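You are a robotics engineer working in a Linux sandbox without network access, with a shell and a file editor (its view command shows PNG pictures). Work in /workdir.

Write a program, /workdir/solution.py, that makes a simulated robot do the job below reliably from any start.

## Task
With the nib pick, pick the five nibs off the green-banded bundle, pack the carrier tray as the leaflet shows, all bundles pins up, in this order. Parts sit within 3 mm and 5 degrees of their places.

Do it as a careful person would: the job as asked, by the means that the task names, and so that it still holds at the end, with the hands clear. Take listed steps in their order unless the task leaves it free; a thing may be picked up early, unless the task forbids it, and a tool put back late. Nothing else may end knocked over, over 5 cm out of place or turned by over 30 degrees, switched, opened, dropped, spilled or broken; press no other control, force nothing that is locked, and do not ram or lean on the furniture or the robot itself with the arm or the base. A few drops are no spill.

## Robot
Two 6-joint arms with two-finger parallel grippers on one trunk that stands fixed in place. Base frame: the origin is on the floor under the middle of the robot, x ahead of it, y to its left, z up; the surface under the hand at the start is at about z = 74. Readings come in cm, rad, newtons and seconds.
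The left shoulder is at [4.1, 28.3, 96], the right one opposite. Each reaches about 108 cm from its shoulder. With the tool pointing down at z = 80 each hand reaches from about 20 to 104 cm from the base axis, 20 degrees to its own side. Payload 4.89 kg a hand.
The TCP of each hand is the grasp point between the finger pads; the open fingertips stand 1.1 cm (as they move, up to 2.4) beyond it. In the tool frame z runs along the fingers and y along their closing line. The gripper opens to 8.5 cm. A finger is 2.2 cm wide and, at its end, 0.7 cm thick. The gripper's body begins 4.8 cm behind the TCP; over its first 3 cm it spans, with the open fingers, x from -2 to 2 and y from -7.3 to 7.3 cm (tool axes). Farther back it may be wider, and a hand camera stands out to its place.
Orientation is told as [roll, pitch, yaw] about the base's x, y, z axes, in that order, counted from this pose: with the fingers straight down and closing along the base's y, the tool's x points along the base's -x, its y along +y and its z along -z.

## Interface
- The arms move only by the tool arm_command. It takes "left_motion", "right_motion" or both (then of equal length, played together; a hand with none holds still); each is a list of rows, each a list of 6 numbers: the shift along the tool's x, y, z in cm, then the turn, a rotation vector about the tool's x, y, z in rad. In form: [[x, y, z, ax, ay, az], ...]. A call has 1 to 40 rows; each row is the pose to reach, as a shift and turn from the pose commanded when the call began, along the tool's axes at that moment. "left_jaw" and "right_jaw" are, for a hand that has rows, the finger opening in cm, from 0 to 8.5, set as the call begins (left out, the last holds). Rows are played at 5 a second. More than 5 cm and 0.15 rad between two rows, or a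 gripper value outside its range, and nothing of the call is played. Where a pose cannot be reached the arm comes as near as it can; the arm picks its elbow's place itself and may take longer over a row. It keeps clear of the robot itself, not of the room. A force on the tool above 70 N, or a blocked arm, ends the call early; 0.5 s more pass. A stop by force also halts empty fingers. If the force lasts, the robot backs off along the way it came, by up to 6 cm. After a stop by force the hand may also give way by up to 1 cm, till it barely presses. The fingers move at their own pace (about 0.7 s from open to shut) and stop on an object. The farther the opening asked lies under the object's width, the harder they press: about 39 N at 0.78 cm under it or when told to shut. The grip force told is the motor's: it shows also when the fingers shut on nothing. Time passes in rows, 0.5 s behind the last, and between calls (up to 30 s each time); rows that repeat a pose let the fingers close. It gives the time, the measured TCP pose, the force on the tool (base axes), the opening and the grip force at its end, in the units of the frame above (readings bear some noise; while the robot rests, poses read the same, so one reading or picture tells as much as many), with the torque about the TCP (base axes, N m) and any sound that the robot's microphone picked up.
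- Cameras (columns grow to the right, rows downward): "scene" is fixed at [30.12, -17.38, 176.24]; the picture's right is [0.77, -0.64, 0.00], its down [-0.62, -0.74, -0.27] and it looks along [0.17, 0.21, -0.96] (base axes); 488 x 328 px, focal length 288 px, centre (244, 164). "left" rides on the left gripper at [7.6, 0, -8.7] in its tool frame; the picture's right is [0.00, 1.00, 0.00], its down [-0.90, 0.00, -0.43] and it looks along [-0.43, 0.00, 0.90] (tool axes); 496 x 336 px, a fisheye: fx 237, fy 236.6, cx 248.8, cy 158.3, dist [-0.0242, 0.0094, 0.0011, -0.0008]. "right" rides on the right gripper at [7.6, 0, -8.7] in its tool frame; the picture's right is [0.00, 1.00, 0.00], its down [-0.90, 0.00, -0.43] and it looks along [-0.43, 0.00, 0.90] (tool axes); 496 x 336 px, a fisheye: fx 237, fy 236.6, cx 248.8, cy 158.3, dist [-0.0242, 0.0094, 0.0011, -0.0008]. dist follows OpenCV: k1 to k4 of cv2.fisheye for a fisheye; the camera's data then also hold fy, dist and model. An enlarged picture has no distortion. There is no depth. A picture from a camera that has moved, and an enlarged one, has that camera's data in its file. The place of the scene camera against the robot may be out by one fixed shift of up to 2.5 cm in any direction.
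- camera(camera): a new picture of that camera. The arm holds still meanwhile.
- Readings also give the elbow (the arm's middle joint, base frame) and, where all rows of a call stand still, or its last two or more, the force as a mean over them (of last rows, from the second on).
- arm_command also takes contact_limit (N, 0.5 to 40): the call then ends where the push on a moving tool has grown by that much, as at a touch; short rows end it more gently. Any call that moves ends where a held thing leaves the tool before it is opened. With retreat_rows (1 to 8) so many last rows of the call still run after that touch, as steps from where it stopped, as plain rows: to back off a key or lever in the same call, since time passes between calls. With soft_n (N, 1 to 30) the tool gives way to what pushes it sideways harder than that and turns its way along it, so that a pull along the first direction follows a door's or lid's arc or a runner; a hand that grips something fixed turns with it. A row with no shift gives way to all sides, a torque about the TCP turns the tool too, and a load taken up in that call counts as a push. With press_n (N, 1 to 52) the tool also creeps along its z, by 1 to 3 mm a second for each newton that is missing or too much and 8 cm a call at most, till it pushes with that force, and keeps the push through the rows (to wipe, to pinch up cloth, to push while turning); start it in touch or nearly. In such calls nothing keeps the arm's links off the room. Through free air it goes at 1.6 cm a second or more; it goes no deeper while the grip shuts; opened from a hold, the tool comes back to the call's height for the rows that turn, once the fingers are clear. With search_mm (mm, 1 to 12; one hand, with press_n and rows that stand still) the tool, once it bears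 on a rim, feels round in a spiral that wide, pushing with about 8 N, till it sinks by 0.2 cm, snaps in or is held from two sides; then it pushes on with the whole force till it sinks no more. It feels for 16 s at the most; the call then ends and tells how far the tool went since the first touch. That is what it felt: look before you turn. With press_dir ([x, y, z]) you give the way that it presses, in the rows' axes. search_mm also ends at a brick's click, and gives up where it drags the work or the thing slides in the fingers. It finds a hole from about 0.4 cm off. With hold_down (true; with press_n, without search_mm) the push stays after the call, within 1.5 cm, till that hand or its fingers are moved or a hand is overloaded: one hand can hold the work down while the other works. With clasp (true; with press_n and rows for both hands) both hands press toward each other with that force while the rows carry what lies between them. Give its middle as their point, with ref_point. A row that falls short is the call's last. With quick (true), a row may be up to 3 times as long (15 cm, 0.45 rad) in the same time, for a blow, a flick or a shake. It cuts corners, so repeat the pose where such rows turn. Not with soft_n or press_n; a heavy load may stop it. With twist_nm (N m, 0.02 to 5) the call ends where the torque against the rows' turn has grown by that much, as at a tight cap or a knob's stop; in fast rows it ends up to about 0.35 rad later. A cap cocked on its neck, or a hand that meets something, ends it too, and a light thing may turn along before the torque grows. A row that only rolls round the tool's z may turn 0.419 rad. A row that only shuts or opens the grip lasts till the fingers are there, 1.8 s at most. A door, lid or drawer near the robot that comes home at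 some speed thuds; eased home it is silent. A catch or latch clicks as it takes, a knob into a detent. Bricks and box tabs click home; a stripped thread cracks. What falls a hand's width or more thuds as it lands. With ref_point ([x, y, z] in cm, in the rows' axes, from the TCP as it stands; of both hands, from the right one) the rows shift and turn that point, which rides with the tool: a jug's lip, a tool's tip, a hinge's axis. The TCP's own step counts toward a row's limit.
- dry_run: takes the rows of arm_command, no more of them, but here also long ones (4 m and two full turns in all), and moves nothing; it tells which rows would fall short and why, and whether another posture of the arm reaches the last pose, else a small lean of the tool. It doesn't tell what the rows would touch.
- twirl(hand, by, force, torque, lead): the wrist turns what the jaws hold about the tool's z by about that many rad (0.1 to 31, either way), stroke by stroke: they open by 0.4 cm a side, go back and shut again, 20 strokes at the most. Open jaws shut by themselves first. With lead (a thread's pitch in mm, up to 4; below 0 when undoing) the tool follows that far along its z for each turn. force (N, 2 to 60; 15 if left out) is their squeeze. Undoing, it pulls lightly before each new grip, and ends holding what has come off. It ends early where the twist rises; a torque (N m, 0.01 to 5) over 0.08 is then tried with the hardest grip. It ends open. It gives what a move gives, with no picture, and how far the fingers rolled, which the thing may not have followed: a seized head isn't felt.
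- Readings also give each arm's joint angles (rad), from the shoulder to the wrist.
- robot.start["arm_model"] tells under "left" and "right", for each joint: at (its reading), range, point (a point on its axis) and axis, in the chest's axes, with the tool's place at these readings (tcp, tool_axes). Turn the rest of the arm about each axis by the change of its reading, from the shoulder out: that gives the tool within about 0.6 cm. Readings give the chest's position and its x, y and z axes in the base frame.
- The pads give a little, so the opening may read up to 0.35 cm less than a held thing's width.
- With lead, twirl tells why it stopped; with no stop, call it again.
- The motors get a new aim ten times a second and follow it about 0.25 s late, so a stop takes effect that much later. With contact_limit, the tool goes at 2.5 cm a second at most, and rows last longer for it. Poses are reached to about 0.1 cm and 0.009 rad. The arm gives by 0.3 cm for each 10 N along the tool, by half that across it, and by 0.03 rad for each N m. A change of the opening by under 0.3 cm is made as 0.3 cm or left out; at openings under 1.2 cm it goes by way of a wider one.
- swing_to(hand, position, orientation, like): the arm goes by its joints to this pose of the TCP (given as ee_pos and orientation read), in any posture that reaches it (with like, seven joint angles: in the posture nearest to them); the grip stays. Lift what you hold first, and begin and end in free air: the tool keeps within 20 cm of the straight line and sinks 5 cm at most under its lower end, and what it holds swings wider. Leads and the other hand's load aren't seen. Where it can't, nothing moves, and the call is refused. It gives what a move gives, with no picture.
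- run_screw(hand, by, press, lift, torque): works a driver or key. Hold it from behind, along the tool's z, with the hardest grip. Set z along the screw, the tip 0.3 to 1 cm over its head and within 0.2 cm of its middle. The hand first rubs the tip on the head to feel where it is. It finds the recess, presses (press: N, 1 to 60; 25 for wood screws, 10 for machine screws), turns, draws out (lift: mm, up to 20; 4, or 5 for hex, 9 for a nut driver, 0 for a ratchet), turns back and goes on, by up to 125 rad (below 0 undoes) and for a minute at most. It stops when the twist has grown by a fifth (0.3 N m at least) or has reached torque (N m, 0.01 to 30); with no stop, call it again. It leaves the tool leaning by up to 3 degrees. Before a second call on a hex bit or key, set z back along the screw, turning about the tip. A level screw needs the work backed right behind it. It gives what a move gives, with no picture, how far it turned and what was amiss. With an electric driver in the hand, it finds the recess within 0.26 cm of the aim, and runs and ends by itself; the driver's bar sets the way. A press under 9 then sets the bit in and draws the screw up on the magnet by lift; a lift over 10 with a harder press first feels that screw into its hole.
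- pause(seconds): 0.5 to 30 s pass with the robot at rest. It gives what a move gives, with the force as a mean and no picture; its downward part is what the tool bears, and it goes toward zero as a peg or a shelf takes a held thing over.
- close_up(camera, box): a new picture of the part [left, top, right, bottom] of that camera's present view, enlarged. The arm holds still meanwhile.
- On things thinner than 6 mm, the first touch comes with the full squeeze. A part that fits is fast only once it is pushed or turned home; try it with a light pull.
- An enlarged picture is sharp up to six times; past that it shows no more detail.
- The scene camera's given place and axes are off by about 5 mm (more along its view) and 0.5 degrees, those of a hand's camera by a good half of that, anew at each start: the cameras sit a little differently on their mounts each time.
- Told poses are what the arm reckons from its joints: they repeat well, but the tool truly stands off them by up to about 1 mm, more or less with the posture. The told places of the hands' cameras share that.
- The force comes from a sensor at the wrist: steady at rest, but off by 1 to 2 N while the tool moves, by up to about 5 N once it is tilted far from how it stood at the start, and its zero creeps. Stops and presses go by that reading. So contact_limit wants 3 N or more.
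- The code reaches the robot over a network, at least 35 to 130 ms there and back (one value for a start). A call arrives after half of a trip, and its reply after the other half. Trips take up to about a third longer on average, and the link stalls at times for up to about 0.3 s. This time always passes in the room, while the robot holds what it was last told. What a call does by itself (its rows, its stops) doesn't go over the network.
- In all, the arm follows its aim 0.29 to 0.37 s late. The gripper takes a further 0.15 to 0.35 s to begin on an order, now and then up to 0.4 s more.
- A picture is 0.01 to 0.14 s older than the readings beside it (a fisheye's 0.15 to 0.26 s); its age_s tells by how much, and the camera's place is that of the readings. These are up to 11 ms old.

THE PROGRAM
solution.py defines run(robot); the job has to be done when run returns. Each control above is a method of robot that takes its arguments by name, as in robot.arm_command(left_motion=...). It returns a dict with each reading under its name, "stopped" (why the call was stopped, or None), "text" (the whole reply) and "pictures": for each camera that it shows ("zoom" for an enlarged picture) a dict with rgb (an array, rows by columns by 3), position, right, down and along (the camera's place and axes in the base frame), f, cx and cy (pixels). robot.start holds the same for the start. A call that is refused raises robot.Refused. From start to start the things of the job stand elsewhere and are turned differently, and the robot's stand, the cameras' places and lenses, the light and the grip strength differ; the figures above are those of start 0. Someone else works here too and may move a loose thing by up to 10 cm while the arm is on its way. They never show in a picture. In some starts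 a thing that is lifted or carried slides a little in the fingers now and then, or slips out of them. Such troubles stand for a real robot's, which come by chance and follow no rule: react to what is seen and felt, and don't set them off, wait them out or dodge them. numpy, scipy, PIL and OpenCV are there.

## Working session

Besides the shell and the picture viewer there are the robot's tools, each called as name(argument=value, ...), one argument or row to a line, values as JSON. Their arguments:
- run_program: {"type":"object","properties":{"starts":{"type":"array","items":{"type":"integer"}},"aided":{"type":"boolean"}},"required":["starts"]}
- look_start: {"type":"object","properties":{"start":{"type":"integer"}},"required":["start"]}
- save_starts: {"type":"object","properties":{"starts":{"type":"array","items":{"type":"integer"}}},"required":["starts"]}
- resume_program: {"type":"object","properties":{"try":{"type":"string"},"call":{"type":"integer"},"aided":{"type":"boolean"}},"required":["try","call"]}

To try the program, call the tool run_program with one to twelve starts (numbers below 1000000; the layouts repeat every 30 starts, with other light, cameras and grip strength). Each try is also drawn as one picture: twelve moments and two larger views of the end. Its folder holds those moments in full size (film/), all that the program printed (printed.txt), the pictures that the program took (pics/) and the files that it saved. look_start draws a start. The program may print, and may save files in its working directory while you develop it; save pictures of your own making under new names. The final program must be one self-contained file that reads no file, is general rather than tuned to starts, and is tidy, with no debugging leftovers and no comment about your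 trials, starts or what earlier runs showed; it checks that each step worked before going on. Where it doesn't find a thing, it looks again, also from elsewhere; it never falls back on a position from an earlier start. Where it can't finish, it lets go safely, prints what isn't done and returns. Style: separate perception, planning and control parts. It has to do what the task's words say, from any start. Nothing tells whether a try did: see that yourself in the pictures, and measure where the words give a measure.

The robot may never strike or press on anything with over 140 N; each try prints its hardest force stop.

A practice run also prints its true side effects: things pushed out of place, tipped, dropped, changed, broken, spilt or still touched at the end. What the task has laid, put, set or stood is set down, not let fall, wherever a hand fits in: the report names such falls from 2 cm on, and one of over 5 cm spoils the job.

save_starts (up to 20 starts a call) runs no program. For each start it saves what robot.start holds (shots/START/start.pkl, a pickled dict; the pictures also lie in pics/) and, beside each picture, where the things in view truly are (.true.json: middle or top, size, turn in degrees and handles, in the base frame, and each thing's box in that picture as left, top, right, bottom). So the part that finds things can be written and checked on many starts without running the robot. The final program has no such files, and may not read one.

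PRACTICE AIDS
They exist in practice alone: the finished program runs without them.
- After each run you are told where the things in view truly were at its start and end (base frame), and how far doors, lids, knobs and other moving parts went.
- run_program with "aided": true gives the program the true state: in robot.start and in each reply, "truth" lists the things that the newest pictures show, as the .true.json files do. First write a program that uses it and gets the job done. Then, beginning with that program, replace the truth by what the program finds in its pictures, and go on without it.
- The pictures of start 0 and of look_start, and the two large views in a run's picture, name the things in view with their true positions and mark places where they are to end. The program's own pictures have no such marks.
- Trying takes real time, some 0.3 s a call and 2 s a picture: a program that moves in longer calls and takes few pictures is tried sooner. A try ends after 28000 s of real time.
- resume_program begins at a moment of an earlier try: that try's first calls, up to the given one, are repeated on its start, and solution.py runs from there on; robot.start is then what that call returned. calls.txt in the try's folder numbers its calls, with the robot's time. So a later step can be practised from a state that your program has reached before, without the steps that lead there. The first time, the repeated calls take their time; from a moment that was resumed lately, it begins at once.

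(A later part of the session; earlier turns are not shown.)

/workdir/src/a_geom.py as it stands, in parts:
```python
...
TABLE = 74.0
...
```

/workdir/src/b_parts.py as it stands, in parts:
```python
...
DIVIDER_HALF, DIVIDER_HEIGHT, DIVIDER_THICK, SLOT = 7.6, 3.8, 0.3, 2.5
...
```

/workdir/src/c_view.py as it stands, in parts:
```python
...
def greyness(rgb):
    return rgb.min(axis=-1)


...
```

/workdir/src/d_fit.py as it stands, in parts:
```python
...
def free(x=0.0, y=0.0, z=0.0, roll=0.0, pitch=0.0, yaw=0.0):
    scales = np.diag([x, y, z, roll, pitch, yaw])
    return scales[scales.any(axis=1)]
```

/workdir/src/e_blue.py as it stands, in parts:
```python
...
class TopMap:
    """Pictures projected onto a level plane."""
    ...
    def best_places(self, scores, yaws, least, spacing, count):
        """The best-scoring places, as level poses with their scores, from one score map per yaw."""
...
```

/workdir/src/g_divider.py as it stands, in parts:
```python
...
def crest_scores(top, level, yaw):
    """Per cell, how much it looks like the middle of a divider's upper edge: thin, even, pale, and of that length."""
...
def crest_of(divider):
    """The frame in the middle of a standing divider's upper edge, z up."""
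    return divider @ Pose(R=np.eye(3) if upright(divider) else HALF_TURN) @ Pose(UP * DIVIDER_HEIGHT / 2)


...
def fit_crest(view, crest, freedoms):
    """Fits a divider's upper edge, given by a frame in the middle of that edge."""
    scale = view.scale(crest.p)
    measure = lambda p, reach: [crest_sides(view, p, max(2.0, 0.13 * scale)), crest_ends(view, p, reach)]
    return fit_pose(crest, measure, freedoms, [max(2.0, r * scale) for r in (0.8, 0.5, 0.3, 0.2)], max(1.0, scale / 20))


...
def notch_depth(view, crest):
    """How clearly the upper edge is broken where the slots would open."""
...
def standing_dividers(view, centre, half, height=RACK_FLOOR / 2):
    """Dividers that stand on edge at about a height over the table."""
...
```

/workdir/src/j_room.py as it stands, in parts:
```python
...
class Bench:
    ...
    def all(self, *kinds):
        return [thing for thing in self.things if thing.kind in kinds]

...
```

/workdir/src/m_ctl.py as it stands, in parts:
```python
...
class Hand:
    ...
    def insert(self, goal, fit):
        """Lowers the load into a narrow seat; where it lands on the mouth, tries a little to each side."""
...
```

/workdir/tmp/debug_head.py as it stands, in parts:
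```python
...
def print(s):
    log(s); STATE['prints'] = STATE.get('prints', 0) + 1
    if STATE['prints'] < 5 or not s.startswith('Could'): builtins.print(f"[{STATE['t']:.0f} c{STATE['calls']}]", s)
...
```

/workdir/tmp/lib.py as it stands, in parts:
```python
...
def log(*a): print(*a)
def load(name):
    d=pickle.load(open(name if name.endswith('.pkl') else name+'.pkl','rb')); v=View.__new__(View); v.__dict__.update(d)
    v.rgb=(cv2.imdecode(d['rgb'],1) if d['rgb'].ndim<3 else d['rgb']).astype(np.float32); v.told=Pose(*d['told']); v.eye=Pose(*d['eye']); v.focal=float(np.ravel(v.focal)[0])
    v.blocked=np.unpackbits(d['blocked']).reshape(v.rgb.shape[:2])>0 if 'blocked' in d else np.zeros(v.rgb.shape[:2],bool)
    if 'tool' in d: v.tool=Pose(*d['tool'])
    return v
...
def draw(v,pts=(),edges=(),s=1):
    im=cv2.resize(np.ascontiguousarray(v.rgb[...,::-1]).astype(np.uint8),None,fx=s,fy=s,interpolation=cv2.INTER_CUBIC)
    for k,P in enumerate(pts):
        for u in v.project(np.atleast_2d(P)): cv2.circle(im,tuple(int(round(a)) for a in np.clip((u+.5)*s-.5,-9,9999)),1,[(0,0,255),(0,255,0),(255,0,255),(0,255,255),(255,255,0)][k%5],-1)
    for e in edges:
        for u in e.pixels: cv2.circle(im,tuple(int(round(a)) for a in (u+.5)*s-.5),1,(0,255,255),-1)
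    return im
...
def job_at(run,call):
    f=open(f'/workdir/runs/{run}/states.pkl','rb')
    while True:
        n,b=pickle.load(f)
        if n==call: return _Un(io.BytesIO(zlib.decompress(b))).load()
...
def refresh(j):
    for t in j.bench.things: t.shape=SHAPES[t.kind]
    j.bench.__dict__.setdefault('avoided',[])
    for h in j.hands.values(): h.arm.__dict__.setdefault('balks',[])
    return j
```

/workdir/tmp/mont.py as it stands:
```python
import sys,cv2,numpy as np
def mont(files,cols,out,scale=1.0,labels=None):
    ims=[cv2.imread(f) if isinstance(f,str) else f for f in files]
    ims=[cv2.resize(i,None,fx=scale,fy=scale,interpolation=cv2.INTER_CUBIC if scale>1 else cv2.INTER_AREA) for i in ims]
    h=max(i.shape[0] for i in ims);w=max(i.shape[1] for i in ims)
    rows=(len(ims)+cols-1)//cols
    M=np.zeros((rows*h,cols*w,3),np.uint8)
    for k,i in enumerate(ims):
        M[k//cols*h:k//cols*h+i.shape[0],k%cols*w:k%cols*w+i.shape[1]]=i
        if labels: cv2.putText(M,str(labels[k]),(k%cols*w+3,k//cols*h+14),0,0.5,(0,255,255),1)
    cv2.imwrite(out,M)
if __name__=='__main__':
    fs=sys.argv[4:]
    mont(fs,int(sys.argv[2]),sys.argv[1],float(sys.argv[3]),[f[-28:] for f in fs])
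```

```bash
cd /workdir; for s in 216 223; do echo == $s; grep -nE "divider" runs/030_start$s/log.txt | head -24 | cut -c1-250; done
```

```text
== 216
12:[120 c59 v25] looked for divider [91.715 24.5   76.   ] 0.0 [([97.2, 24.1, 76.1], 0), ([93.8, 24.1, 76.1], 0), ([100.5, 23.6, 76.1], 0), ([86.9, 24.1, 76.1], 0)]
99:[410 c229 v59] STEP fit the dividers
108:[437 c242 v61] take divider [86.908 24.096 76.1  ] [86.908 24.096 78.143] [ 0.  0. -1.] 1.85
109:[442 c244 v62] refit divider 0.89
110:[442 c244 v62]   seen divider [86.89 24.04 75.9 ] change [-0.02 -0.06 -0.2 ] [0. 0. 0.] vs truth [-0.01  0.04 -0.4 ] yaw 90.2/-90.0 tilt 0.0/0
112:[458 c251 v63] refit_held divider 1.0
113:[458 c251 v63]   seen divider [79.48 -0.3  82.47] change [ 0.07 -0.03  0.  ] [-0. -0. -0.] vs truth [-0.02 -0.   -0.43] yaw -177.3/3.0 tilt 0.2/0
118:[467 c254 v64] lowered divider -0.4
123:[482 c263 v66] refit divider 0.89
124:[482 c263 v66]   seen divider [79.4  -0.24 76.3 ] change [ 0.   -0.01  0.  ] [ 0.  0. -0.] vs truth [-0.1  -0.04  0.  ] yaw -177.3/3.0 tilt 0.0/0
125:[482 c263 v66] misfit divider 0.01
126:[482 c263 v66] Could not yet fit the dividers: the left hand has no way to grasp the divider.
127:[482 c263 v66]   at persist:2675 > pack_dividers:2769 > fetch:2406 > take:2382 > approach:2363
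128:[496 c271 v70] round divider LEVEL [100.6  23.6  76.1] t0 (err 0.21 t0) STEREO
130:[496 c271 v70] looked for divider [100.504  23.632  76.   ] 0.0 [([97.2, 24.1, 76.1], 0), ([93.8, 24.1, 76.1], 0), ([100.6, 23.6, 76.1], 0)]
131:[496 c271 v70] Could not yet fit the dividers: the left hand has no way to grasp the divider.
132:[496 c271 v70]   at persist:2675 > pack_dividers:2769 > fetch:2406 > take:2382 > approach:2363
133:[535 c277 v73] round divider LEVEL [105.8  13.1  76.1] t180 (err 11.69 t0) [100.5  23.6  76.1] t0 (err 0.22 t0) STEREO
135:[535 c277 v73] looked for divider [100.553  23.618  76.   ] 0.0 [([97.2, 24.1, 76.1], 0), ([93.8, 24.1, 76.1], 0)]
136:[569 c285 v77] round divider LEVEL [100.5  23.7  76.1] t0 (err 0.20 t0) STEREO
138:[569 c285 v77] looked for divider [108.553  23.618  76.   ] 0.0 [([97.2, 24.1, 76.1], 0), ([93.8, 24.1, 76.1], 0), ([100.5, 23.7, 76.1], 0)]
139:[569 c285 v77] Could not yet fit the dividers: the left hand has no way to grasp the divider.
140:[569 c285 v77]   at persist:2675 > pack_dividers:2769 > fetch:2406 > take:2382 > approach:2363
141:[609 c291 v80] round divider LEVEL [105.9  13.2  76.1] t180 (err 11.70 t0) [100.5  23.6  76.1] t0 (err 0.22 t0) STEREO
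== 223
12:[107 c57 v25] looked for divider [90.3 30.4 76. ] 0.0 [([97.3, 29.2, 76.1], 0), ([93.9, 29.2, 76.1], 0), ([85.5, 29.6, 76.1], 0), ([81.6, 36.7, 76.1], 0)]
71:[328 c182 v47] STEP fit the dividers
80:[363 c197 v49] take divider [85.546 29.616 76.1  ] [85.546 29.616 78.143] [ 0.  0. -1.] 1.85
81:[368 c199 v50] refit divider 0.97
82:[368 c199 v50]   seen divider [85.52 29.64 75.9 ] change [-0.03  0.02 -0.2 ] [ 0.   0.  -0.1] vs truth [0.02 0.14 0.  ] yaw 91.3/-89.0 tilt 0.0/0
84:[384 c206 v51] refit_held divider 1.0
85:[384 c206 v51]   seen divider [79.69 -0.92 82.51] change [0.05 0.03 0.  ] [ 0.1 -0.   0.1] vs truth [-0.01  0.08  0.01] yaw -178.3/2.0 tilt 0.2/1
90:[392 c209 v52] lowered divider -0.01
93:[399 c215 v54] refit divider 0.99
94:[399 c215 v54]   seen divider [79.61 -0.89 76.3 ] change [-0.    0.04 -0.  ] [ 0.  0. -0.] vs truth [ 0.01  0.01 -0.  ] yaw -178.2/2.0 tilt 0.0/0
95:[399 c215 v54] misfit divider 0.04
96:[399 c215 v54] Could not yet fit the dividers: there is no way to draw the divider free.
97:[399 c215 v54]   at persist:2675 > pack_dividers:2766 > rake:2458
98:[413 c223 v58] round divider LEVEL [97.2 29.2 76.1] t180 (err 0.30 t180) [90.4 29.2 76.1] t0 (err 0.27 t0) STEREO
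100:[413 c223 v58] looked for divider [97.333 29.166 76.   ] 0.0 [([97.2, 29.2, 76.1], 0), ([93.9, 29.2, 76.1], 0), ([81.6, 36.7, 76.1], 0)]
101:[413 c223 v58] Could not yet fit the dividers: there is no way to draw the divider free.
102:[413 c223 v58]   at persist:2675 > pack_dividers:2766 > rake:2458
103:[455 c231 v62] round divider LEVEL [97.3 29.2 76.1] t180 (err 0.30 t180) STEREO
105:[455 c231 v62] looked for divider [97.247 29.166 76.   ] 0.0 [([97.3, 29.2, 76.1], 0), ([93.9, 29.2, 76.1], 0), ([81.6, 36.7, 76.1], 0)]
106:[455 c231 v62] Could not yet fit the dividers: there is no way to draw the divider free.
107:[455 c231 v62]   at persist:2675 > pack_dividers:2766 > rake:2458
108:[494 c239 v66] round divider LEVEL [97.2 29.1 76.1] t180 (err 0.29 t180) STEREO
110:[494 c239 v66] looked for divider [97.261 29.16  76.   ] 0.0 [([97.2, 29.1, 76.1], 0), ([93.9, 29.2, 76.1], 0), ([81.6, 36.7, 76.1], 0)]
111:[494 c239 v66] Could not yet fit the dividers: there is no way to draw the divider free.
```

```bash
cd /workdir && cat src/g_divider.py
```

```text
# ------------------------------------------------------ perception: dividers

# A divider's frame is in its middle, with x along it and z toward the mouths of its slots.

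def crest_scores(top, level, yaw):
    """Per cell, how much it looks like the middle of a divider's upper edge: thin, even, pale, and of that length."""
    strip = Strip(top, yaw)
    level = strip.take(level)
    one, other = (level - strip.aside(level, side * 0.4) for side in (-1, 1))
    proud = np.clip(np.maximum(one, other), 0, 0.3)
    thin = np.minimum(np.minimum(np.abs(one), np.abs(other)), 0.1) * (proud > 0.04)
    sections = [strip.mean(level, x - 0.5, x + 0.5) for x in (-6.6, -5.2, -3.8, -1.2, 0, 1.2, 3.8, 5.2, 6.6)]
    ends = [sections[0] - strip.mean(level, -8.5, -7.9), sections[-1] - strip.mean(level, 7.9, 8.5),
            strip.mean(proud, -7.1, -6.1), strip.mean(proud, 6.1, 7.1)]
    uneven = np.mean(np.abs(np.diff(sections, axis=0)), axis=0)
    return strip.give(strip.mean(thin, -7.2, 7.2) + np.minimum(np.min(ends, axis=0), 0.25) / 2 - uneven)


def crest_of(divider):
    """The frame in the middle of a standing divider's upper edge, z up."""
    return divider @ Pose(R=np.eye(3) if upright(divider) else HALF_TURN) @ Pose(UP * DIVIDER_HEIGHT / 2)


def crest_sides(view, crest, reach):
    along = np.arange(-7.1, 7.2, 0.2)
    points = np.array([[x, side * DIVIDER_THICK / 2, 0] for side in (-1, 1) for x in along if abs(abs(x) - SLOT) > 0.5])
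    normals = picture_normals(view, crest, points, np.sign(points) * [0, 1, 0])
    return Edges(view, crest, points, normals, greyness(view.rgb), reach, 3, share=1.0, either=True)


def crest_ends(view, crest, reach):
    """The edges at both ends: the top of the chamfer, or its foot where that shows."""
    eye, points = crest.local(view.eye.p), []
    for side in (-1, 1):
        foot = abs(eye[1]) < 1.0 and DIVIDER_HALF - side * eye[0] < 0.35 * eye[2]
        points += [[side * (DIVIDER_HALF - 0.2 * (not foot)), y, -0.4 * foot] for y in np.linspace(-0.04, 0.04, 8)]
    points = np.array(points)
    normals = picture_normals(view, crest, points, np.sign(points) * [1, 0, 0])
    return Edges(view, crest, points, normals, greyness(view.rgb), reach, 6, share=0.45)


def fit_crest(view, crest, freedoms):
    """Fits a divider's upper edge, given by a frame in the middle of that edge."""
    scale = view.scale(crest.p)
    measure = lambda p, reach: [crest_sides(view, p, max(2.0, 0.13 * scale)), crest_ends(view, p, reach)]
    return fit_pose(crest, measure, freedoms, [max(2.0, r * scale) for r in (0.8, 0.5, 0.3, 0.2)], max(1.0, scale / 20))


def hanging_sides(view, crest, reach):
    """Both long sides of the outline of a divider seen edgewise, less the blur that widens a bright strip."""
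    eye, half, sides = crest.local(view.eye.p), DIVIDER_THICK / 2, []
    for side in (-1, 1):
        points = np.array([[x, side * half, -DIVIDER_HEIGHT * (side * eye[1] > half)]
                           for x in np.arange(-7.1, 7.2, 0.2) if abs(abs(x) - SLOT) > 0.5])
        sides.append(Edges(view, crest, points, picture_normals(view, crest, points, [0, side, 0]), greyness(view.rgb), reach, 6))
    blur = np.mean([np.median(edges.misses(crest)) if len(edges.points) else 0 for edges in sides])
    for edges in sides:
        edges.pixels += blur * edges.normals
    return sides


def hanging_end(view, crest, reach):
    """The end of that outline that is nearer to the camera."""
    eye = crest.local(view.eye.p)
    x, z = max(DIVIDER_CORNERS, key=lambda corner: (corner[0] - abs(eye[0])) / (eye[2] - corner[1]))
    points = np.array([[x * np.sign(eye[0]), y, z] for y in np.linspace(-0.04, 0.04, 8)])
    normals = picture_normals(view, crest, points, [np.sign(eye[0]), 0, 0])
    return Edges(view, crest, points, normals, greyness(view.rgb), reach, 6, share=1.0)


def fit_hanging_divider(view, divider):
    crest, scale = crest_of(divider), view.scale(divider.p)
    measure = lambda p, reach: hanging_sides(view, p, 0.2 * scale) + [hanging_end(view, p, reach)]
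    fitted, share = fit_pose(crest, measure, free(x=0.3, y=0.05, yaw=0.004), np.array([1.3, 0.6, 0.3, 0.2]) * scale, scale / 20)
    return fitted @ crest.inverse() @ divider, share * (len(hanging_end(view, fitted, 0.1 * scale).points) > 3)


def notch_depth(view, crest):
    """How clearly the upper edge is broken where the slots would open."""
    depths = []
    for slot in (-SLOT, SLOT):
        along = np.arange(-0.9, 0.91, 0.06)
        pixels = view.project(crest(np.outer(slot + along, [1, 0, 0])))
        if view.shows(pixels).all():
            level = np.log(view.sample(pixels, greyness(view.rgb)) + 10)
            outer = np.abs(along) > 0.58
            depths.append(np.abs(level - np.polyval(np.polyfit(along[outer], level[outer], 1), along))[~outer].max())
    return depths


def standing_dividers(view, centre, half, height=RACK_FLOOR / 2):
    """Dividers that stand on edge at about a height over the table."""
    top = TopMap([view], TABLE + height + DIVIDER_HEIGHT, centre, half + 9.0, 0.1)
    level = np.log(greyness(top.rgb) + 10)
    yaws, dividers = np.radians(np.arange(0, 180, 1.5)), []
    for crest, _ in top.best_places([crest_scores(top, level, yaw) for yaw in yaws], yaws, 0.125, 0.6, 14):
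        close = view.eye.p[2] < crest.p[2] + 22
        crest, share = fit_crest(view, crest, free(x=0.3, y=0.3, z=0.3 * close, yaw=0.03))
        depths = notch_depth(view, crest)
        twin = any(np.all(np.abs(other.local(crest.p)[:2]) < (12, 1.6)) for other in dividers)
        colours = view.sample(view.project(crest(np.outer(np.arange(-7, 7.1, 0.5), [1, 0, 0]))))
        if share > 0.65 and depths and not twin and np.median(blueness(colours)) < 0.15 and abs(crest.p[2] - top.z) < 0.9:
            way_up = np.eye(3) if np.mean(depths) > 0.12 else HALF_TURN
            dividers.append(crest @ Pose(-UP * DIVIDER_HEIGHT / 2, way_up))
    return dividers


def perched_dividers(views, centre, half):
    """Dividers that stand on the tray's rim or on other dividers, where two views agree on that."""
    seen = [standing_dividers(view, centre, half, TRAY_RIM - 0.05) for view in views]
    return [one for ones, others in itertools.combinations(seen, 2) for one in ones
            if any(np.linalg.norm(one.p - other.p) < 0.6 for other in others)]


def fit_face(view, pose, doubt):
    """Fits the outline of a flat divider's upper face."""
    face = pose @ Pose(R=turn([np.sign(pose.R[2, 1]) * -np.pi / 2, 0, 0])) @ Pose(UP * DIVIDER_THICK / 2)
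    measure = lambda p, reach: [Edges(view, p, *outline(view, p, [box(DIVIDER_HALF, DIVIDER_HEIGHT / 2, 0, 0)]),
                                      greyness(view.rgb), reach, 8, share=0.9)]
    fitted, share = fit_pose(face, measure, free(x=0.3, y=0.3, yaw=0.03), [max(5.0, doubt * view.scale(pose.p)), 3], 1.5)
    return fitted @ face.inverse() @ pose, share


def flat_dividers(view, centre, half):
    """Dividers that lie flat on the table."""
    top = TopMap([view], TABLE + DIVIDER_THICK, centre, half + 9.0, 0.1)
    level = np.log(greyness(top.rgb) + 10)
    yaws, scores = np.radians(np.arange(0, 360, 2.0)), []
    for yaw in yaws:
        strip = Strip(top, yaw)
        turned = strip.take(level)
        patch = lambda x, length, y, width: strip.aside(strip.mean(turned, x - length / 2, x + length / 2, width), y)
        face = np.min([patch(x, 3.0, y, 1.2) for x in (-5.2, 0, 5.2) for y in (-1, 1)], axis=0)
        dark = [patch(x, 0.2, 1.0, 1.2) for x in (-SLOT, SLOT)] + [patch(x, 0.4, 0, 3.0) for x in (-8.0, 8.0)]
        bridges = np.minimum(*(patch(x, 0.2, -0.9, 1.2) for x in (-SLOT, SLOT)))
        sides = sum(patch(0, 12, y * 1.7, 0.2) - patch(0, 12, y * 2.1, 0.2) for y in (-1, 1))
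        scores.append(strip.give(np.minimum(np.minimum(face, bridges) - np.max(dark, axis=0), sides / 2)))
    dividers = []
    for pose, _ in top.best_places(scores, yaws, 0.15, 3.0, 4):
        pose, share = fit_face(view, pose @ Pose(-UP * DIVIDER_THICK / 2, turn([-np.pi / 2, 0, 0])), 0.3)
        if share > 0.6:
            dividers.append(pose)
    return dividers
```

```bash
cd /workdir && cat > tmp/w3.py <<'EOF'
import sys; sys.path.insert(0,'tmp')
from lib import *
j=refresh(job_at('030_start216',262)); b=j.bench
print([ (t.kind,t.pose.p.round(2).tolist(),round(np.degrees(t.pose.yaw),1)) for t in b.all('rack','divider')])
v=load('runs/030_start216/v025'); print([(p.p.round(2).tolist(),round(np.degrees(p.yaw),1)) for p in standing_dividers(v,np.array([91.7,24.5,76]),12)])
v=load('runs/030_start223/v025'); c=np.array([90.3,30.4,76])
top = TopMap([v], TABLE + .2 + DIVIDER_HEIGHT, c, 21.0, 0.1); level = np.log(greyness(top.rgb) + 10); yaws=np.radians(np.arange(0, 180, 1.5))
P=[]
for crest,sc in top.best_places([crest_scores(top, level, yaw) for yaw in yaws], yaws, 0.08, 0.6, 14):
    cr,share=fit_crest(v,crest,free(x=0.3, y=0.3, yaw=0.03)); print(cr.p.round(2),round(np.degrees(cr.yaw)),round(sc,3),round(share,2),np.round(notch_depth(v,cr),2))
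for d in standing_dividers(v,c,12): P.append(crest_of(d)(np.outer(np.linspace(-7.6,7.6,9),[1,0,0])))
cv2.imwrite('tmp/o.png',np.hstack([draw(v,P,s=1.5),draw(load('runs/030_start216/v025'),s=1.5)]))
EOF
rm -f tmp/o.png; python3 tmp/w3.py
```

```text
[('divider', [97.22, 24.1, 76.1], np.float64(90.1)), ('divider', [93.78, 24.1, 76.1], np.float64(90.1)), ('divider', [100.5, 23.63, 76.1], np.float64(101.0)), ('divider', [79.4, -0.23, 76.3], np.float64(-177.3)), ('rack', [95.23, 24.05, 74.0], np.float64(11.0))]
[([97.22, 24.1, 76.1], np.float64(90.1)), ([93.78, 24.1, 76.1], np.float64(90.1)), ([100.5, 23.63, 76.1], np.float64(101.0)), ([86.91, 24.1, 76.1], np.float64(90.1))]
[97.33 29.17 78.  ] 90 0.219 0.94 [0.01 0.01]
[97.33 29.17 78.  ] 90 0.215 0.94 [0.01 0.01]
[93.89 29.17 78.  ] 90 0.208 0.94 [0.02 0.02]
[93.89 29.17 78.  ] 90 0.206 0.94 [0.02 0.02]
[90.15 29.17 78.  ] 90 0.192 0.6 [0.2  0.45]
[85.55 29.62 78.  ] 91 0.192 0.95 [0.41 0.66]
[90.15 29.17 78.  ] 90 0.191 0.6 [0.2  0.45]
[85.55 29.62 78.  ] 91 0.167 0.95 [0.41 0.66]
[97.49 29.18 78.  ] 92 0.144 0.57 [0.07 0.02]
[93.89 29.17 78.  ] 90 0.131 0.94 [0.02 0.02]
[81.64 36.73 78.  ] 91 0.13 0.66 [0.05 0.06]
[90.46 27.84 78.  ] 90 0.114 0.78 [0.11 0.07]
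[80.8  35.32 78.  ] 91 0.114 0.84 [0.27 0.09]
[81.62 37.25 78.  ] 91 0.11 0.7 [0.06 0.06]
```

View /workdir/tmp/o.png

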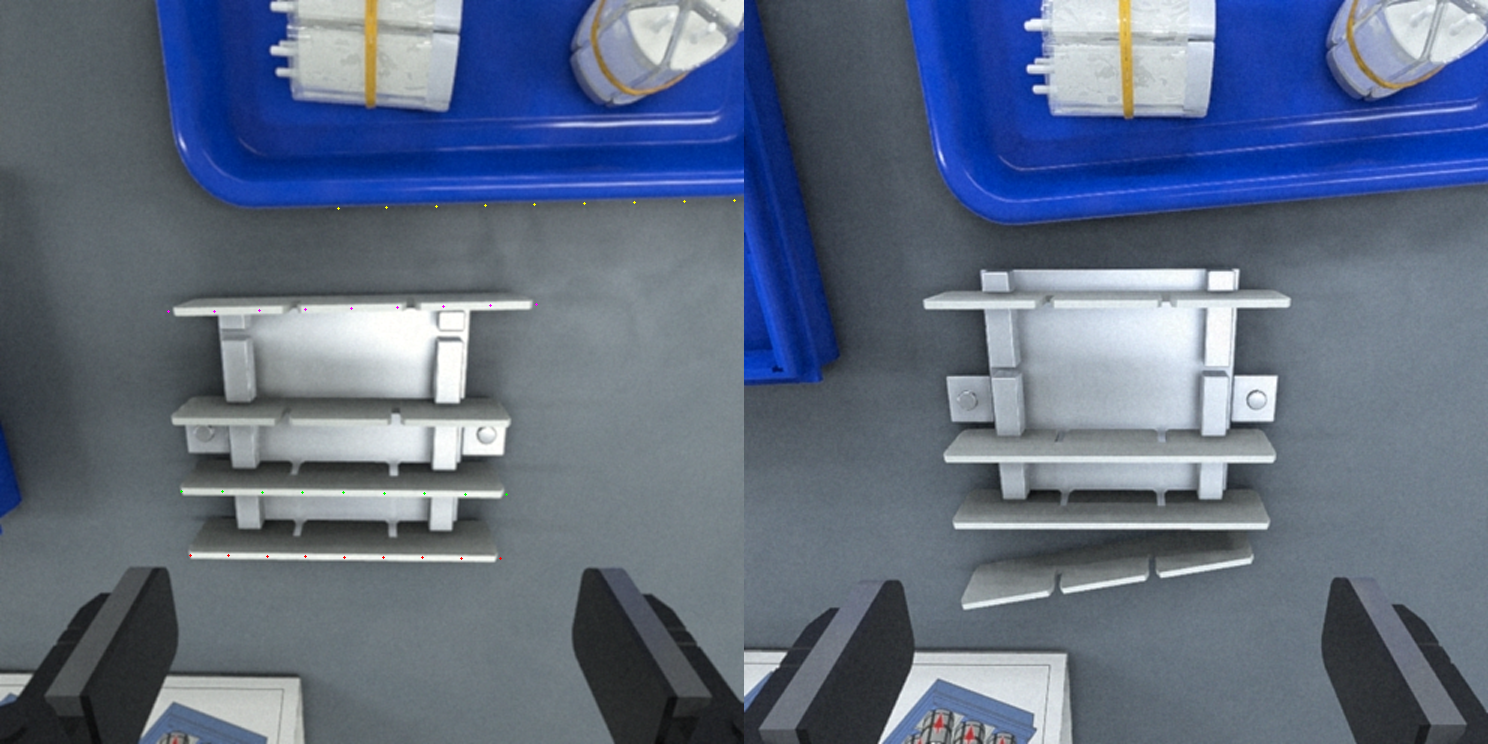

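```bash
cd /workdir && echo == 224; awk '/c27[0-9] /,/c300 /' runs/030_start224/log.txt | head -22 | cut -c1-230; echo == 229; awk '/c207 /,0' runs/030_start229/log.txt | grep -vE "refit|  at |level |tray|inserted" | cut -c1-200 | awk 'NR<=16 || NR>=34' | head -60
```

```text
== 224
[520 c270 v72] refit tray 0.99
[520 c270 v72]   seen tray [73.21  8.73 74.  ] change [-0.01  0.02  0.  ] [ 0.  0. -0.] vs truth [-0.09 -0.07 -2.2 ] yaw -1.0/179.0 tilt 0.0/0
[520 c271 v73] refit divider 0.94
[520 c271 v73]   seen divider [75.71  8.68 76.3 ] change [-0.01  0.    0.  ] [0.  0.  0.2] vs truth [-0.09 -0.12  0.  ] yaw 88.8/-91.0 tilt 0.0/180
[520 c271 v73] misfit divider 0.01
[520 c271 v73] take divider [87.159 33.957 76.1  ] [87.159 33.957 78.143] [ 0.  0. -1.] 1.85
[522 c273 v74] refit divider 0.96
[522 c273 v74]   seen divider [87.06 33.86 76.3 ] change [-0.1 -0.1  0.2] [ 0.  0. -0.] vs truth [-0.04 -0.14  0.  ] yaw 89.9/-90.0 tilt 0.0/180
[530 c276 v74] gap 0.28
[533 c278 v74]    reply left stopped in row 7 (left hand): the held thing left the tool; the commanded pose is now the measured one [19.034 12.006 -0.455] [-0.8  0.  -0.1] 0.0 []
[533 c278 v74] Could not yet fit the dividers: the divider slipped out of the left hand.
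[533 c278 v74]   at persist:2675 > pack_dividers:2769 > seat:2523 > hover:2509 > travel:2072 > fly:2056 > follow:2041 > play:2019 > feel_load:2028
[549 c286 v78] round divider LEVEL [86.  35.5 76.1] t180 (err 1.86 t180) STEREO
[549 c286 v78] level 1 perched []
[549 c286 v78] looked for divider [83.052 27.598 76.   ] 0.0 [([86.0, 35.5, 76.1], 0)]
[549 c286 v78] take divider [85.958 35.541 76.1  ] [85.958 35.541 78.143] [ 0.  0. -1.] 1.85
[579 c288 v79] refit divider 0.79
[579 c288 v79] Could not yet fit the dividers: the divider is not where it was.
[579 c288 v79]   at persist:2675 > pack_dividers:2769 > fetch:2406 > take:2382 > approach:2368 > check:2318 > confirm:2311
[595 c296 v83] round divider LEVEL [85.7 34.  76.1] t180 (err 1.76 t180) STEREO
[595 c296 v83] level 1 perched []
[595 c296 v83] looked for divider [85.958 35.541 76.   ] 0.0 [([85.7, 34.0, 76.1], 0)]
== 229
[391 c207 v55]   seen divider [101.97  26.46  75.9 ] change [ 0.24  0.18 -0.2 ] [ 0.   0.  -0.1] vs truth [ 0.17  0.36 -0.  ] yaw 73.0/-107.0 tilt 0.0/0
[398 c210 v55] gap 0.29
[399 c211 v55]    reply left stopped in row 4 (left hand): the held thing left the tool; the commanded pose is now the measured one [-0.048 -0.012  0.02 ] [-0.9 -0.3 -1. ] 0.0 []
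[399 c211 v55] Could not yet fit the dividers: the divider slipped out of the left hand.
[414 c219 v59] round divider LEVEL [101.   26.5  74.1] t90 (err 0.16 t90) STEREO
[414 c219 v59] looked for divider [102.223  26.382  76.   ] 0.0 [([93.8, 29.2, 76.1], 0), ([97.2, 29.2, 76.1], 0), ([101.0, 26.5, 74.1], 0)]
[414 c219 v59] Could not yet fit the dividers: there is no way to draw the divider free.
[452 c227 v63] round divider LEVEL [101.1  26.5  74.1] t90 (err 0.18 t90) STEREO
[452 c227 v63] looked for divider [101.028  26.453  76.   ] 0.0 [([93.8, 29.2, 76.1], 0), ([97.2, 29.2, 76.1], 0), ([101.1, 26.5, 74.1], 0)]
[452 c227 v63] Could not yet fit the dividers: there is no way to draw the divider free.
[492 c235 v67] round divider LEVEL [101.1  26.4  74.1] t90 (err 0.15 t90) STEREO
[492 c235 v67] looked for divider [101.068  26.461  76.   ] 0.0 [([93.8, 29.2, 76.1], 0), ([97.2, 29.2, 76.1], 0), ([101.1, 26.4, 74.1], 0)]
[492 c235 v67] Could not yet fit the dividers: there is no way to draw the divider free.
[530 c243 v71] round divider LEVEL [101.1  26.5  74.1] t90 (err 0.18 t90) STEREO
[530 c243 v71] looked for divider [101.053  26.426  76.   ] 0.0 [([93.8, 29.2, 76.1], 0), ([97.2, 29.2, 76.1], 0), ([101.1, 26.5, 74.1], 0)]
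[530 c243 v71] Could not yet fit the dividers: there is no way to draw the divider free.
[678 c276 v85] rake [93.779 34.749 80.379] [ 0.009 11.     0.   ]
[715 c278 v85]    reply left stopped in row 11 (left hand): CONTACT [ 0.009 -0.011 -1.031] [-0.7 -0.1  1.2] 0.0 []
[730 c281 v85] Could not yet fit the dividers: a divider stood the wrong way up.
[744 c289 v89] fallen divider [92.166 36.152 75.717] 92.0 0.69 0.96
[744 c289 v89] fallen divider [92.166 36.152 75.717] 92.0 0.69 0.96
[744 c289 v89] round divider LEVEL STEREO [92.2 36.2 75.7] t92 (err 0.09 t91) [92.2 36.2 75.7] t92 (err 0.09 t91)
[744 c289 v89] looked for divider [93.787 45.749 76.   ] 0.0 [([92.2, 36.2, 75.7], 1), ([97.2, 29.2, 76.1], 0)]
[744 c289 v89] take divider [92.166 36.152 75.717] [92.636 30.314 78.631] [-0.024 -0.19  -0.981] 5.35
[777 c293 v89] gap 3.79
[794 c298 v89] gap 0.31
[818 c306 v89]    reply right stopped in row 16 (right hand): CONTACT [-0.042 -0.044 -0.842] [ 0.  -0.8  0.4] 0.29 []
[818 c306 v89] set down divider [68.016 11.676 75.9  ] 0.02
[846 c319 v93] round divider LEVEL [67.9 11.7 76.1] t0 (err 0.23 t0) STEREO
[846 c319 v93] looked for divider [68.05  11.655 76.   ] 0.0 [([67.9, 11.7, 76.1], 0)]
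[846 c319 v93] take divider [67.898 11.741 76.1  ] [67.898 11.741 78.143] [ 0.  0. -1.] 1.85
[875 c321 v94]   seen divider [67.93 11.74 75.9 ] change [ 0.03 -0.   -0.2 ] [ 0.  0. -0.] vs truth [-0.07  0.04 -0.  ] yaw 60.3/60.0 tilt 0.0/0
[882 c324 v94] gap 0.29
[888 c328 v95]   seen divider [79.83  3.14 82.49] change [-0.06  0.08 -0.01] [-0. -0.  0.] vs truth [-0.07  0.14 -0.01] yaw 0.8/1.0 tilt 0.2/0
[896 c331 v96]    reply left stopped in row 30 (left hand): CONTACT [ 0.011 -0.016 -0.95 ] [-0.6 -0.5  0.9] 0.29 []
[896 c331 v96] lowered divider 0.03
[904 c337 v98]   seen divider [79.84  2.95 76.3 ] change [ 0.   -0.03 -0.  ] [0. 0. 0.] vs truth [ 0.04  0.15 -0.  ] yaw 0.8/1.0 tilt 0.0/0
[904 c337 v98] misfit divider 0.03
[904 c337 v98] take divider [97.226 29.213 76.1  ] [97.068 29.213 78.14 ] [ 0.04   0.    -0.999] 2.153918939818422
[909 c339 v99]   seen divider [97.16 29.14 76.3 ] change [-0.06 -0.07  0.2 ] [0.  0.  0.1] vs truth [0.06 0.14 0.  ] yaw 90.0/-90.0 tilt 0.0/180
[916 c342 v99] gap 0.29
[924 c346 v100]   seen divider [82.45  0.53 82.46] change [ 0.07 -0.03 -0.02] [ 0.1  0.  -0. ] vs truth [ 0.15  0.13 -0.04] yaw 90.7/-89.0 tilt 0.3/180
[933 c349 v101]    reply left stopped in row 31 (left hand): CONTACT [ 0.002  0.018 -0.896] [-0.6 -0.4  1.6] 0.29 []
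[933 c349 v101] lowered divider -0.02
[939 c355 v103]   seen divider [82.4   0.54 76.3 ] change [-0.01 -0.    0.  ] [0. 0. 0.] vs truth [0.1  0.14 0.  ] yaw 90.7/-89.0 tilt 0.0/180
[939 c355 v103] misfit divider 0.01
[939 c355 v103] Could not yet fit the dividers: the left hand has no way to grasp the divider.
[950 c359 v105] looked for divider [116.139  28.021  76.   ] 0.0 []
[955 c363 v107] looked for divider [116.139  36.021  76.   ] 0.0 []
[966 c371 v111] fallen divider [101.082  26.457  74.176] 87.0 0.77 0.92
[966 c371 v111] fallen divider [101.082  26.457  74.176] 87.0 0.74 0.92
[966 c371 v111] fallen divider [101.082  26.457  74.176] 87.0 0.77 0.92
[966 c371 v111] round divider LEVEL [101.   26.5  74.1] t90 (err 0.17 t90) STEREO [101.1  26.5  74.2] t87 (err 0.19 t90) [101.1  26.5  74.2] t87 (err 0.19 t90) [101.1  26.5  74.2] t87 (err 0.19 t90)
[966 c371 v111] looked for divider [108.139  28.021  76.   ] 0.0 [([101.0, 26.5, 74.1], 0)]
[966 c371 v111] Could not yet fit the dividers: there is no way to draw the divider free.
[1001 c379 v115] fallen divider [101.114  26.454  74.215] 87.0 0.83 0.94
[1001 c379 v115] fallen divider [101.114  26.454  74.215] 87.0 0.52 0.94
[1001 c379 v115] fallen divider [101.114  26.454  74.215] 87.0 0.83 0.94
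[1001 c379 v115] round divider LEVEL [101.1  26.5  74.1] t90 (err 0.18 t90) STEREO [101.1  26.5  74.2] t87 (err 0.22 t90) [101.1  26.5  74.2] t87 (err 0.22 t90) [101.1  26.5  74.2] t87 (err 0.22 t90)
[1001 c379 v115] looked for divider [100.999  26.463  76.   ] 0.0 [([101.1, 26.5, 74.1], 0)]
```

```bash
cd /workdir && cat src/i_fallen.py | sed -n 70,175p; sed -n 1,111p src/d_fit.py | grep -n "def \|class " 
```

```text
               probe(tint, [along * 3.6], along * 1.1, 12), probe(tint, shaft[:-1], along, -12)]
    return Search(lambda rgb, scale: (blurred(tint(rgb), 0.25 * scale) - blurred(tint(rgb), scale)) / 6, shaft[::2],
                  attitudes("ZYX", range(0, 360, 5), range(-40, 41, 8), [0]), probes, 0, pick_edges)


def divider_search():
    def slots(rgb, scale):
        """Narrow dark lines, above all those in an even surface."""
        disc = lambda width: cv2.getStructuringElement(cv2.MORPH_ELLIPSE, (int(width * scale) | 1,) * 2)
        closed = cv2.morphologyEx(log_grey(rgb), cv2.MORPH_CLOSE, disc(0.9))
        even = np.exp(-cv2.morphologyEx(closed, cv2.MORPH_GRADIENT, disc(1.4)) / 0.1)
        return 16 * blurred(np.minimum(closed - log_grey(rgb), 0.5) * (0.3 + even), 0.25 * scale)

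    beside = lattice([x + side for x in (-SLOT, SLOT) for side in (-0.6, 0.6)], [0], (0.4, 1.0, 1.5))
    along, ends = (-6.8, -5.3, -3.8, -1.2, 0, 1.2, 3.8, 5.3, 6.8), lattice((-7.3, 7.3), [0], (-1.2, 0, 1.2))
    probes = [probe(log_grey, beside, (np.sign(beside) * SLOT - beside) * [1, 0, 0], 0.2), probe(log_grey, ends, np.sign(ends) * [0.6, 0, 0], 0.2),
              probe(log_grey, lattice(np.arange(-6.8, 6, 1.7), [0], [-1.0]), [1.7, 0, 0], -0.15),
              probe(log_grey, lattice(along, [0], [-1.3]), UP * 2.6, -0.15)]
    probes += [probe(log_grey, lattice(along, [0], [side * 1.6]), UP * side * 0.6, 0.2) for side in (-1, 1)]
    return Search(slots, [[SLOT, 0, 1.0]], attitudes("ZYX", range(0, 360, 4), range(-30, 31, 6), range(0, 360, 20)), probes, None,
                  lambda view, pose, reach: [Edges(view, pose, *outline(view, pose, [PLATE]), greyness(view.rgb), reach, 6, share=0.9)])


SEARCHES = {"bundle": lambda: bundle_search(False), "green bundle": lambda: bundle_search(True),
            "hood": hood_search, "pick": pick_search, "divider": divider_search}


def sightings(views, marked, centre, half, count=40):
    """The points over the bench at which at least three views show a mark, the clearest first."""
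    grid = np.moveaxis(np.mgrid[-half:half:0.25, -half:half:0.25, 0.1:14:0.25], 0, -1) + [*centre[:2], TABLE]
    shown = []
    for view in views:
        pixels = view.project(grid)
        shown.append(view.sample(pixels, marked(view.rgb, view.scale(centre))) * view.shows(pixels))
    shown = np.sort(shown, axis=0)
    score = np.tanh(shown).mean(axis=0) * (shown[-3] > 0.3)
    peaks = (score == ndimage.maximum_filter(score, 9)) & (score > 0)
    return grid[peaks][np.argsort(-score[peaks])[:count]]


class Scorer:
    """Tells how well poses of a thing explain some views, which are blurred by about `blur` cm."""

    def __init__(self, views, search, centre, blur):
        self.views, self.search = views, search
        self.images = [{probe.channel: blurred(probe.channel(view.rgb), blur * view.scale(centre)) for probe in search.probes} for view in views]

    def __call__(self, origins, rotations, depth=None):
        probes = self.search.probes[:depth]
        sums, seen = np.zeros((2, len(probes), len(origins)))
        for view, images in zip(self.views, self.images):
            axis = self.search.round_axis
            axes = (rotations if axis is None else facing(rotations, axis, view.eye.p - origins)).transpose(0, 2, 1)
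            for index, (channel, first, second, full) in enumerate(probes):
                first, second = (view.project(points @ axes + origins[:, None]) for points in (first, second))
                step, shown = np.tanh((view.sample(first, images[channel]) - view.sample(second, images[channel])) / full), view.shows(first)
                sums[index] += np.mean(shown * (step if full > 0 else 1 - 2 * np.abs(step)), axis=1)
                seen[index] += shown.mean(axis=1)
        shares = sums / np.maximum(seen, 0.7 * len(self.views))
        return 0.7 * shares.mean(axis=0) + 0.3 * shares.min(axis=0)

    def climb(self, origins, rotations, step, random, tries=24):
        """Moves each pose to the best of some random ones about `step` cm from it; gives the poses and their scores."""
        points = np.vstack([probe.first for probe in self.search.probes])
        middle, count = points.mean(axis=0), len(origins)
        reach = np.sqrt(np.sum(points.var(axis=0)) - points.var(axis=0) + 0.5)
        twists = random.normal(size=(count, tries, 6)) * (random.random((count, tries, 6)) < 0.6) * step
        twists[:, 0] = 0
        turned = rotations[:, None] @ turn((twists[..., 3:] / reach).reshape(-1, 3)).reshape(count, tries, 3, 3)
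        shifted = (origins + rotations @ middle)[:, None] + twists[..., :3] - turned @ middle
        scores = self(shifted.reshape(-1, 3), turned.reshape(-1, 3, 3)).reshape(count, tries)
        best = np.arange(count), scores.argmax(axis=1)
        return shifted[best], turned[best], scores[best]


def best_near(point, coarse, fine):
    """The best pose that has one of its marks at about a point, with its score."""
    search, random = coarse.search, np.random.default_rng(0)
    rotations = np.repeat(search.attitudes, len(search.marks), axis=0)
    origins = point - (search.attitudes @ np.transpose(search.marks)).transpose(0, 2, 1).reshape(-1, 3)
    likely = np.argsort(-coarse(origins, rotations, 1))[:1500]
    origins, rotations = origins[likely], rotations[likely]
    scores = coarse(origins, rotations)
    for count, step in ((96, 0.5), (64, 0.4), (32, 0.3), (16, 0.3), (8, 0.2), (6, 0.2), (4, 0.12), (1, 0.1)):
        kept = np.argsort(-scores)[:count]
        origins, rotations, scores = (coarse if step > 0.25 else fine).climb(origins[kept], rotations[kept], step, random, 24 + 200 // count)
    return Pose(origins[0], rotations[0]), scores[0]


def fallen(kind, views, centre, half):
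    """Poses, in any attitude, of the things of a kind that lie within about `half` cm of a point; the clearest first."""
    search, found = SEARCHES[kind](), []
    coarse, fine = (Scorer(views, search, centre, blur) for blur in (0.25, 0.08))
    measure = lambda pose, reach: [edges for view in views for edges in search.edges(view, pose, reach)]
    for point in sightings(views, search.marked, centre, half):
        pose, score = best_near(point, coarse, fine)
        if score < 0.5:
            continue
        pose, share = fit_pose(pose, measure, free(0.3, 0.3, 0.3, 0.08, 0.08, 0.08), np.array([0.6, 0.4, 0.25, 0.2]) * views[0].scale(pose.p), 1.3)
        if kind in BUNDLES:
            pose = max((pose, flipped(pose)), key=lambda end: sum(cap_likeness(view, end) or 0 for view in views))
        if search.round_axis is not None:
            pose.R = facing(pose.R, search.round_axis, UP)
        log("fallen", kind, pose.p, np.degrees(np.arccos(pose.R[2, 2])).round(), round(score, 2), round(share, 2))
        found.append((score + share, pose))
    return [pose for merit, pose in sorted(found, key=lambda hit: -hit[0]) if merit > 1.3]
5:def hull_of(pixels):
9:def hull_normals(corners):
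15:def covered(view, pixels, solids, margin):
26:def outline(view, pose, parts, spacing=5.0):
45:def picture_normals(view, pose, points, outward):
51:def profiles(view, image, pixels, normals, reach):
59:def pick_peaks(steps, response, reach, least, share):
69:class Edges:
72:    def __init__(self, view, pose, points, normals, image, reach, least, hidden=False, share=0.35, ridge=0.0, either=False):
87:    def misses(self, pose, eye=None):
91:def fit_pose(pose, measure, freedoms, reaches, slack=1.0):
109:def free(x=0.0, y=0.0, z=0.0, roll=0.0, pitch=0.0, yaw=0.0):
```

```bash
cd /workdir
for s in 222 225 231; do grep -B3 -A6 "not where it was" runs/030_start$s/log.txt | grep -v "  at " | cut -c1-190; echo; done; cat src/c_view.py | sed -n 1,104p
```

```text
[724 c362 v91] misfit bundle 0.07
[724 c362 v91] take bundle [68.349 29.697 76.3  ] [68.334 28.347 77.1  ] [ 0.008  0.707 -0.707] 5.58
[731 c365 v92] refit bundle 0.0
[731 c365 v92] Could not yet pack the eight other bundles: the bundle is not where it was.
[746 c373 v96] fallen bundle [64.578 41.346 76.244] 91.0 0.89 0.84
[746 c373 v96] fallen bundle [64.584 41.323 76.196] 90.0 0.89 0.86
[746 c373 v96] round bundle LEVEL [64.5 38.  76.3] t90 (err 0.06 t90) STEREO [64.5 37.9 76.2] t90 (err 0.21 t90) [64.5 38.  76.2] t91 (err 0.20 t90)
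[746 c373 v96] level 1 perched []
[746 c373 v96] looked for bundle [68.349 29.697 76.   ] 0.0 [([64.5, 38.5, 76.3], 0)]

[634 c332 v76] misfit green bundle 0.05
[634 c332 v76] STEP pack the eight other bundles
[634 c332 v76] take bundle [66.774 27.198 77.25 ] [66.774 27.198 80.83 ] [ 0.  0. -1.] 5.58
[638 c334 v77] Could not yet pack the eight other bundles: the bundle is not where it was.
[649 c342 v81] fallen bundle [57.127 14.48  76.197] 89.0 1.0 0.8
[649 c342 v81] fallen bundle [59.12  31.392 76.259] 90.0 1.0 0.87
[649 c342 v81] fallen bundle [66.163 20.144 76.323] 92.0 1.0 0.89
[649 c342 v81] round bundle LEVEL [64.5 25.2 77.7] t0 STEREO [65.5 16.8 76.2] t92 [59.  28.  76.3] t90 [57.7 17.8 76.2] t89
[649 c342 v81] level 1 perched []

[724 c379 v95]   seen bundle [80.02  5.73 77.79] change [-0.07  0.   -0.  ] [ 0.   0.  72.2] vs truth [ 0.02  0.03 -0.01] yaw 42.4/-30.0 tilt 0.0/0
[724 c379 v95] misfit bundle 0.07
[724 c379 v95] take bundle [ 57.785 -34.184  77.25 ] [ 57.785 -34.184  80.83 ] [ 0.  0. -1.] 5.58
[731 c382 v96] Could not yet pack the eight other bundles: the bundle is not where it was.
[742 c390 v100] fallen bundle [ 49.402 -32.061  76.305] 91.0 1.0 0.75
[742 c390 v100] fallen bundle [ 56.975 -27.074  76.196] 90.0 0.99 0.9
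[742 c390 v100] fallen bundle [ 48.643 -25.248  74.444] 5.0 0.84 0.79
[742 c390 v100] round bundle LEVEL [ 55.5 -32.1  77.7] t0 (err 0.16 t0) STEREO [ 56.3 -23.8  76.2] t90 (err 0.09 t90) [ 50.1 -35.4  76.2] t91 (err 0.23 t90) [ 48.6 -25.   77.8] t5 (err 0.13 
[742 c390 v100] level 1 perched []



# ------------------------------------------------------ perception: pictures

class View:
    """An enlarged picture with the place of the camera that took it."""

    def __init__(self, picture, correction=np.zeros(6)):
        self.rgb = np.asarray(picture["rgb"]).astype(np.float32)
        self.told = camera_pose(picture)
        self.eye = self.told.nudged(correction)
        self.focal = float(picture["f"])
        self.centre = np.array([picture["cx"], picture["cy"]]) - 0.5
        self.size = np.array(self.rgb.shape[1::-1])
        self.blocked = np.zeros(self.rgb.shape[:2], bool)

    def seen_in(self, frame):
        """The same picture, with its camera given in another frame."""
        view = copy.copy(self)
        view.eye = frame.inverse() @ self.eye
        return view

    def project(self, points, eye=None):
        q = (eye or self.eye).local(points)
        return self.centre + self.focal * q[..., :2] / np.maximum(q[..., 2:], 0.1)

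    def rays(self, pixels):
        q = (np.asarray(pixels, float) - self.centre) / self.focal
        rays = np.concatenate([q, np.ones_like(q[..., :1])], axis=-1) @ self.eye.R.T
        return rays / np.linalg.norm(rays, axis=-1, keepdims=True)

    def on_plane(self, pixels, point, normal=UP):
        rays = self.rays(pixels)
        return self.eye.p + rays * ((np.asarray(point) - self.eye.p) @ normal / (rays @ normal))[..., None]

    def at_height(self, pixels, z):
        return self.on_plane(pixels, UP * z)

    def scale(self, point):
        """Pixels per cm at a point."""
        return self.focal / self.eye.local(point)[..., 2]

    def sample(self, pixels, image=None):
        image = self.rgb if image is None else image
        pixels = np.asarray(pixels, np.float32)
        flat = pixels.reshape(-1, 2)
        padded = np.vstack([flat, np.zeros((-len(flat) % 512 + 512, 2), np.float32)]).reshape(-1, 512, 2)
        values = cv2.remap(image, padded, None, cv2.INTER_LINEAR, borderMode=cv2.BORDER_REPLICATE)
        return values.reshape((-1,) + image.shape[2:])[:len(flat)].reshape(pixels.shape[:-1] + image.shape[2:])

    def silhouette(self, solids, margin=0.0):
        """The pixels that the convex solids cover, grown by `margin` pixels."""
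        mask = np.zeros(self.rgb.shape[:2], np.uint8)
        for solid in solids:
            corners = np.clip(self.project(solid), -20000, 20000).round().astype(np.int32)
            cv2.fillConvexPoly(mask, cv2.convexHull(corners), 1)
        if margin < 1 or not mask.any():
            return mask > 0
        return cv2.distanceTransform(1 - mask, cv2.DIST_L2, 3) <= margin

    def shows(self, pixels, hidden=False, border=3):
        """Which pixels lie in the picture and are hidden neither by the gripper nor by `hidden`."""
        inside = np.all((pixels >= border) & (pixels <= self.size - 1 - border), axis=-1)
        column, row = np.moveaxis(np.clip(pixels, 0, self.size - 1).round().astype(int), -1, 0)
        return inside & ~(self.blocked | hidden)[row, column]


def camera_pose(picture):
    axes = np.column_stack([picture["right"], picture["down"], picture["along"]])
    return Pose(picture["position"], Rotation.from_matrix(axes).as_matrix())


def triangulate(views, pixels):
    """The point nearest to the sight lines through the given pixels."""
    A, b = np.zeros((3, 3)), np.zeros(3)
    for view, pixel in zip(views, pixels):
        ray = view.rays(pixel)
        across = np.eye(3) - np.outer(ray, ray)
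        A, b = A + across, b + across @ view.eye.p
    return np.linalg.solve(A, b)


def blueness(rgb):
    return (rgb[..., 2] - np.maximum(rgb[..., 0], 0.6 * rgb[..., 1])) / (rgb[..., 2] + rgb[..., 0] + 20)


def blue_excess(rgb):
    return rgb[..., 2] - rgb[..., 0]


def paleness(rgb):
    return rgb[..., :2].mean(axis=-1)


def greyness(rgb):
    return rgb.min(axis=-1)


def vividness(rgb):
    return rgb[..., :2].max(axis=-1) - rgb[..., 2]


def warmth(rgb):
    return 250 * (rgb[..., 0] - rgb[..., 2]) / (rgb[..., 0] + rgb[..., 2] + 40)
```

```bash
cd /workdir && nproc && cat > tmp/dsets.py <<'EOF'
import sys,re,os; sys.path.insert(0,'tmp')
from lib import *
sets=[]
for f in sorted(glob.glob('runs/0[23]*/log.txt')):
    d=os.path.dirname(f); L=open(f).read().split('\n'); last=None; n=0
    for i,l in enumerate(L):
        m=re.match(r'\[\d+ c\d+ v(\d+)\] round divider',l)
        if m:
            k=int(m[1]); names=[f'{d}/v{j:03d}.pkl' for j in range(k-3,k+1)]
            if not all(map(os.path.exists,names)): continue
            p=next(x for x in L[i:] if 'looked for divider' in x); p=np.array(re.search(r'divider \[(.*?)\]',p)[1].split(),float)
            T={}
            for nm in names:
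                for t in pickle.load(open(nm,'rb'))['truth']:
                    if 'divider' in t['name']: T[tuple(t['centre'])]=t
            key=sorted(T); n=n+1 if key==last else 0; last=key
            if n<3 and T: sets.append((names,p,list(T.values())))
pickle.dump(sets,open('tmp/dsets.pkl','wb')); print(len(sets),collections.Counter(s[0][0].split('/')[1] for s in sets))
EOF
python3 tmp/dsets.py
```

```text
2
92 Counter({'024_start34': 12, '024_start58': 11, '030_start229': 9, '024_start31': 6, '024_start51': 6, '025_start52': 6, '028_start112': 5, '024_start30': 4, '027_start112': 4, '024_start48': 3, '025_start48': 3, '025_start58': 3, '030_start216': 3, '030_start223': 3, '030_start224': 3, '024_start39': 2, '025_start34': 2, '025_start43': 2, '025_start30': 1, '025_start31': 1, '025_start39': 1, '025_start51': 1, '027_start111': 1})
```

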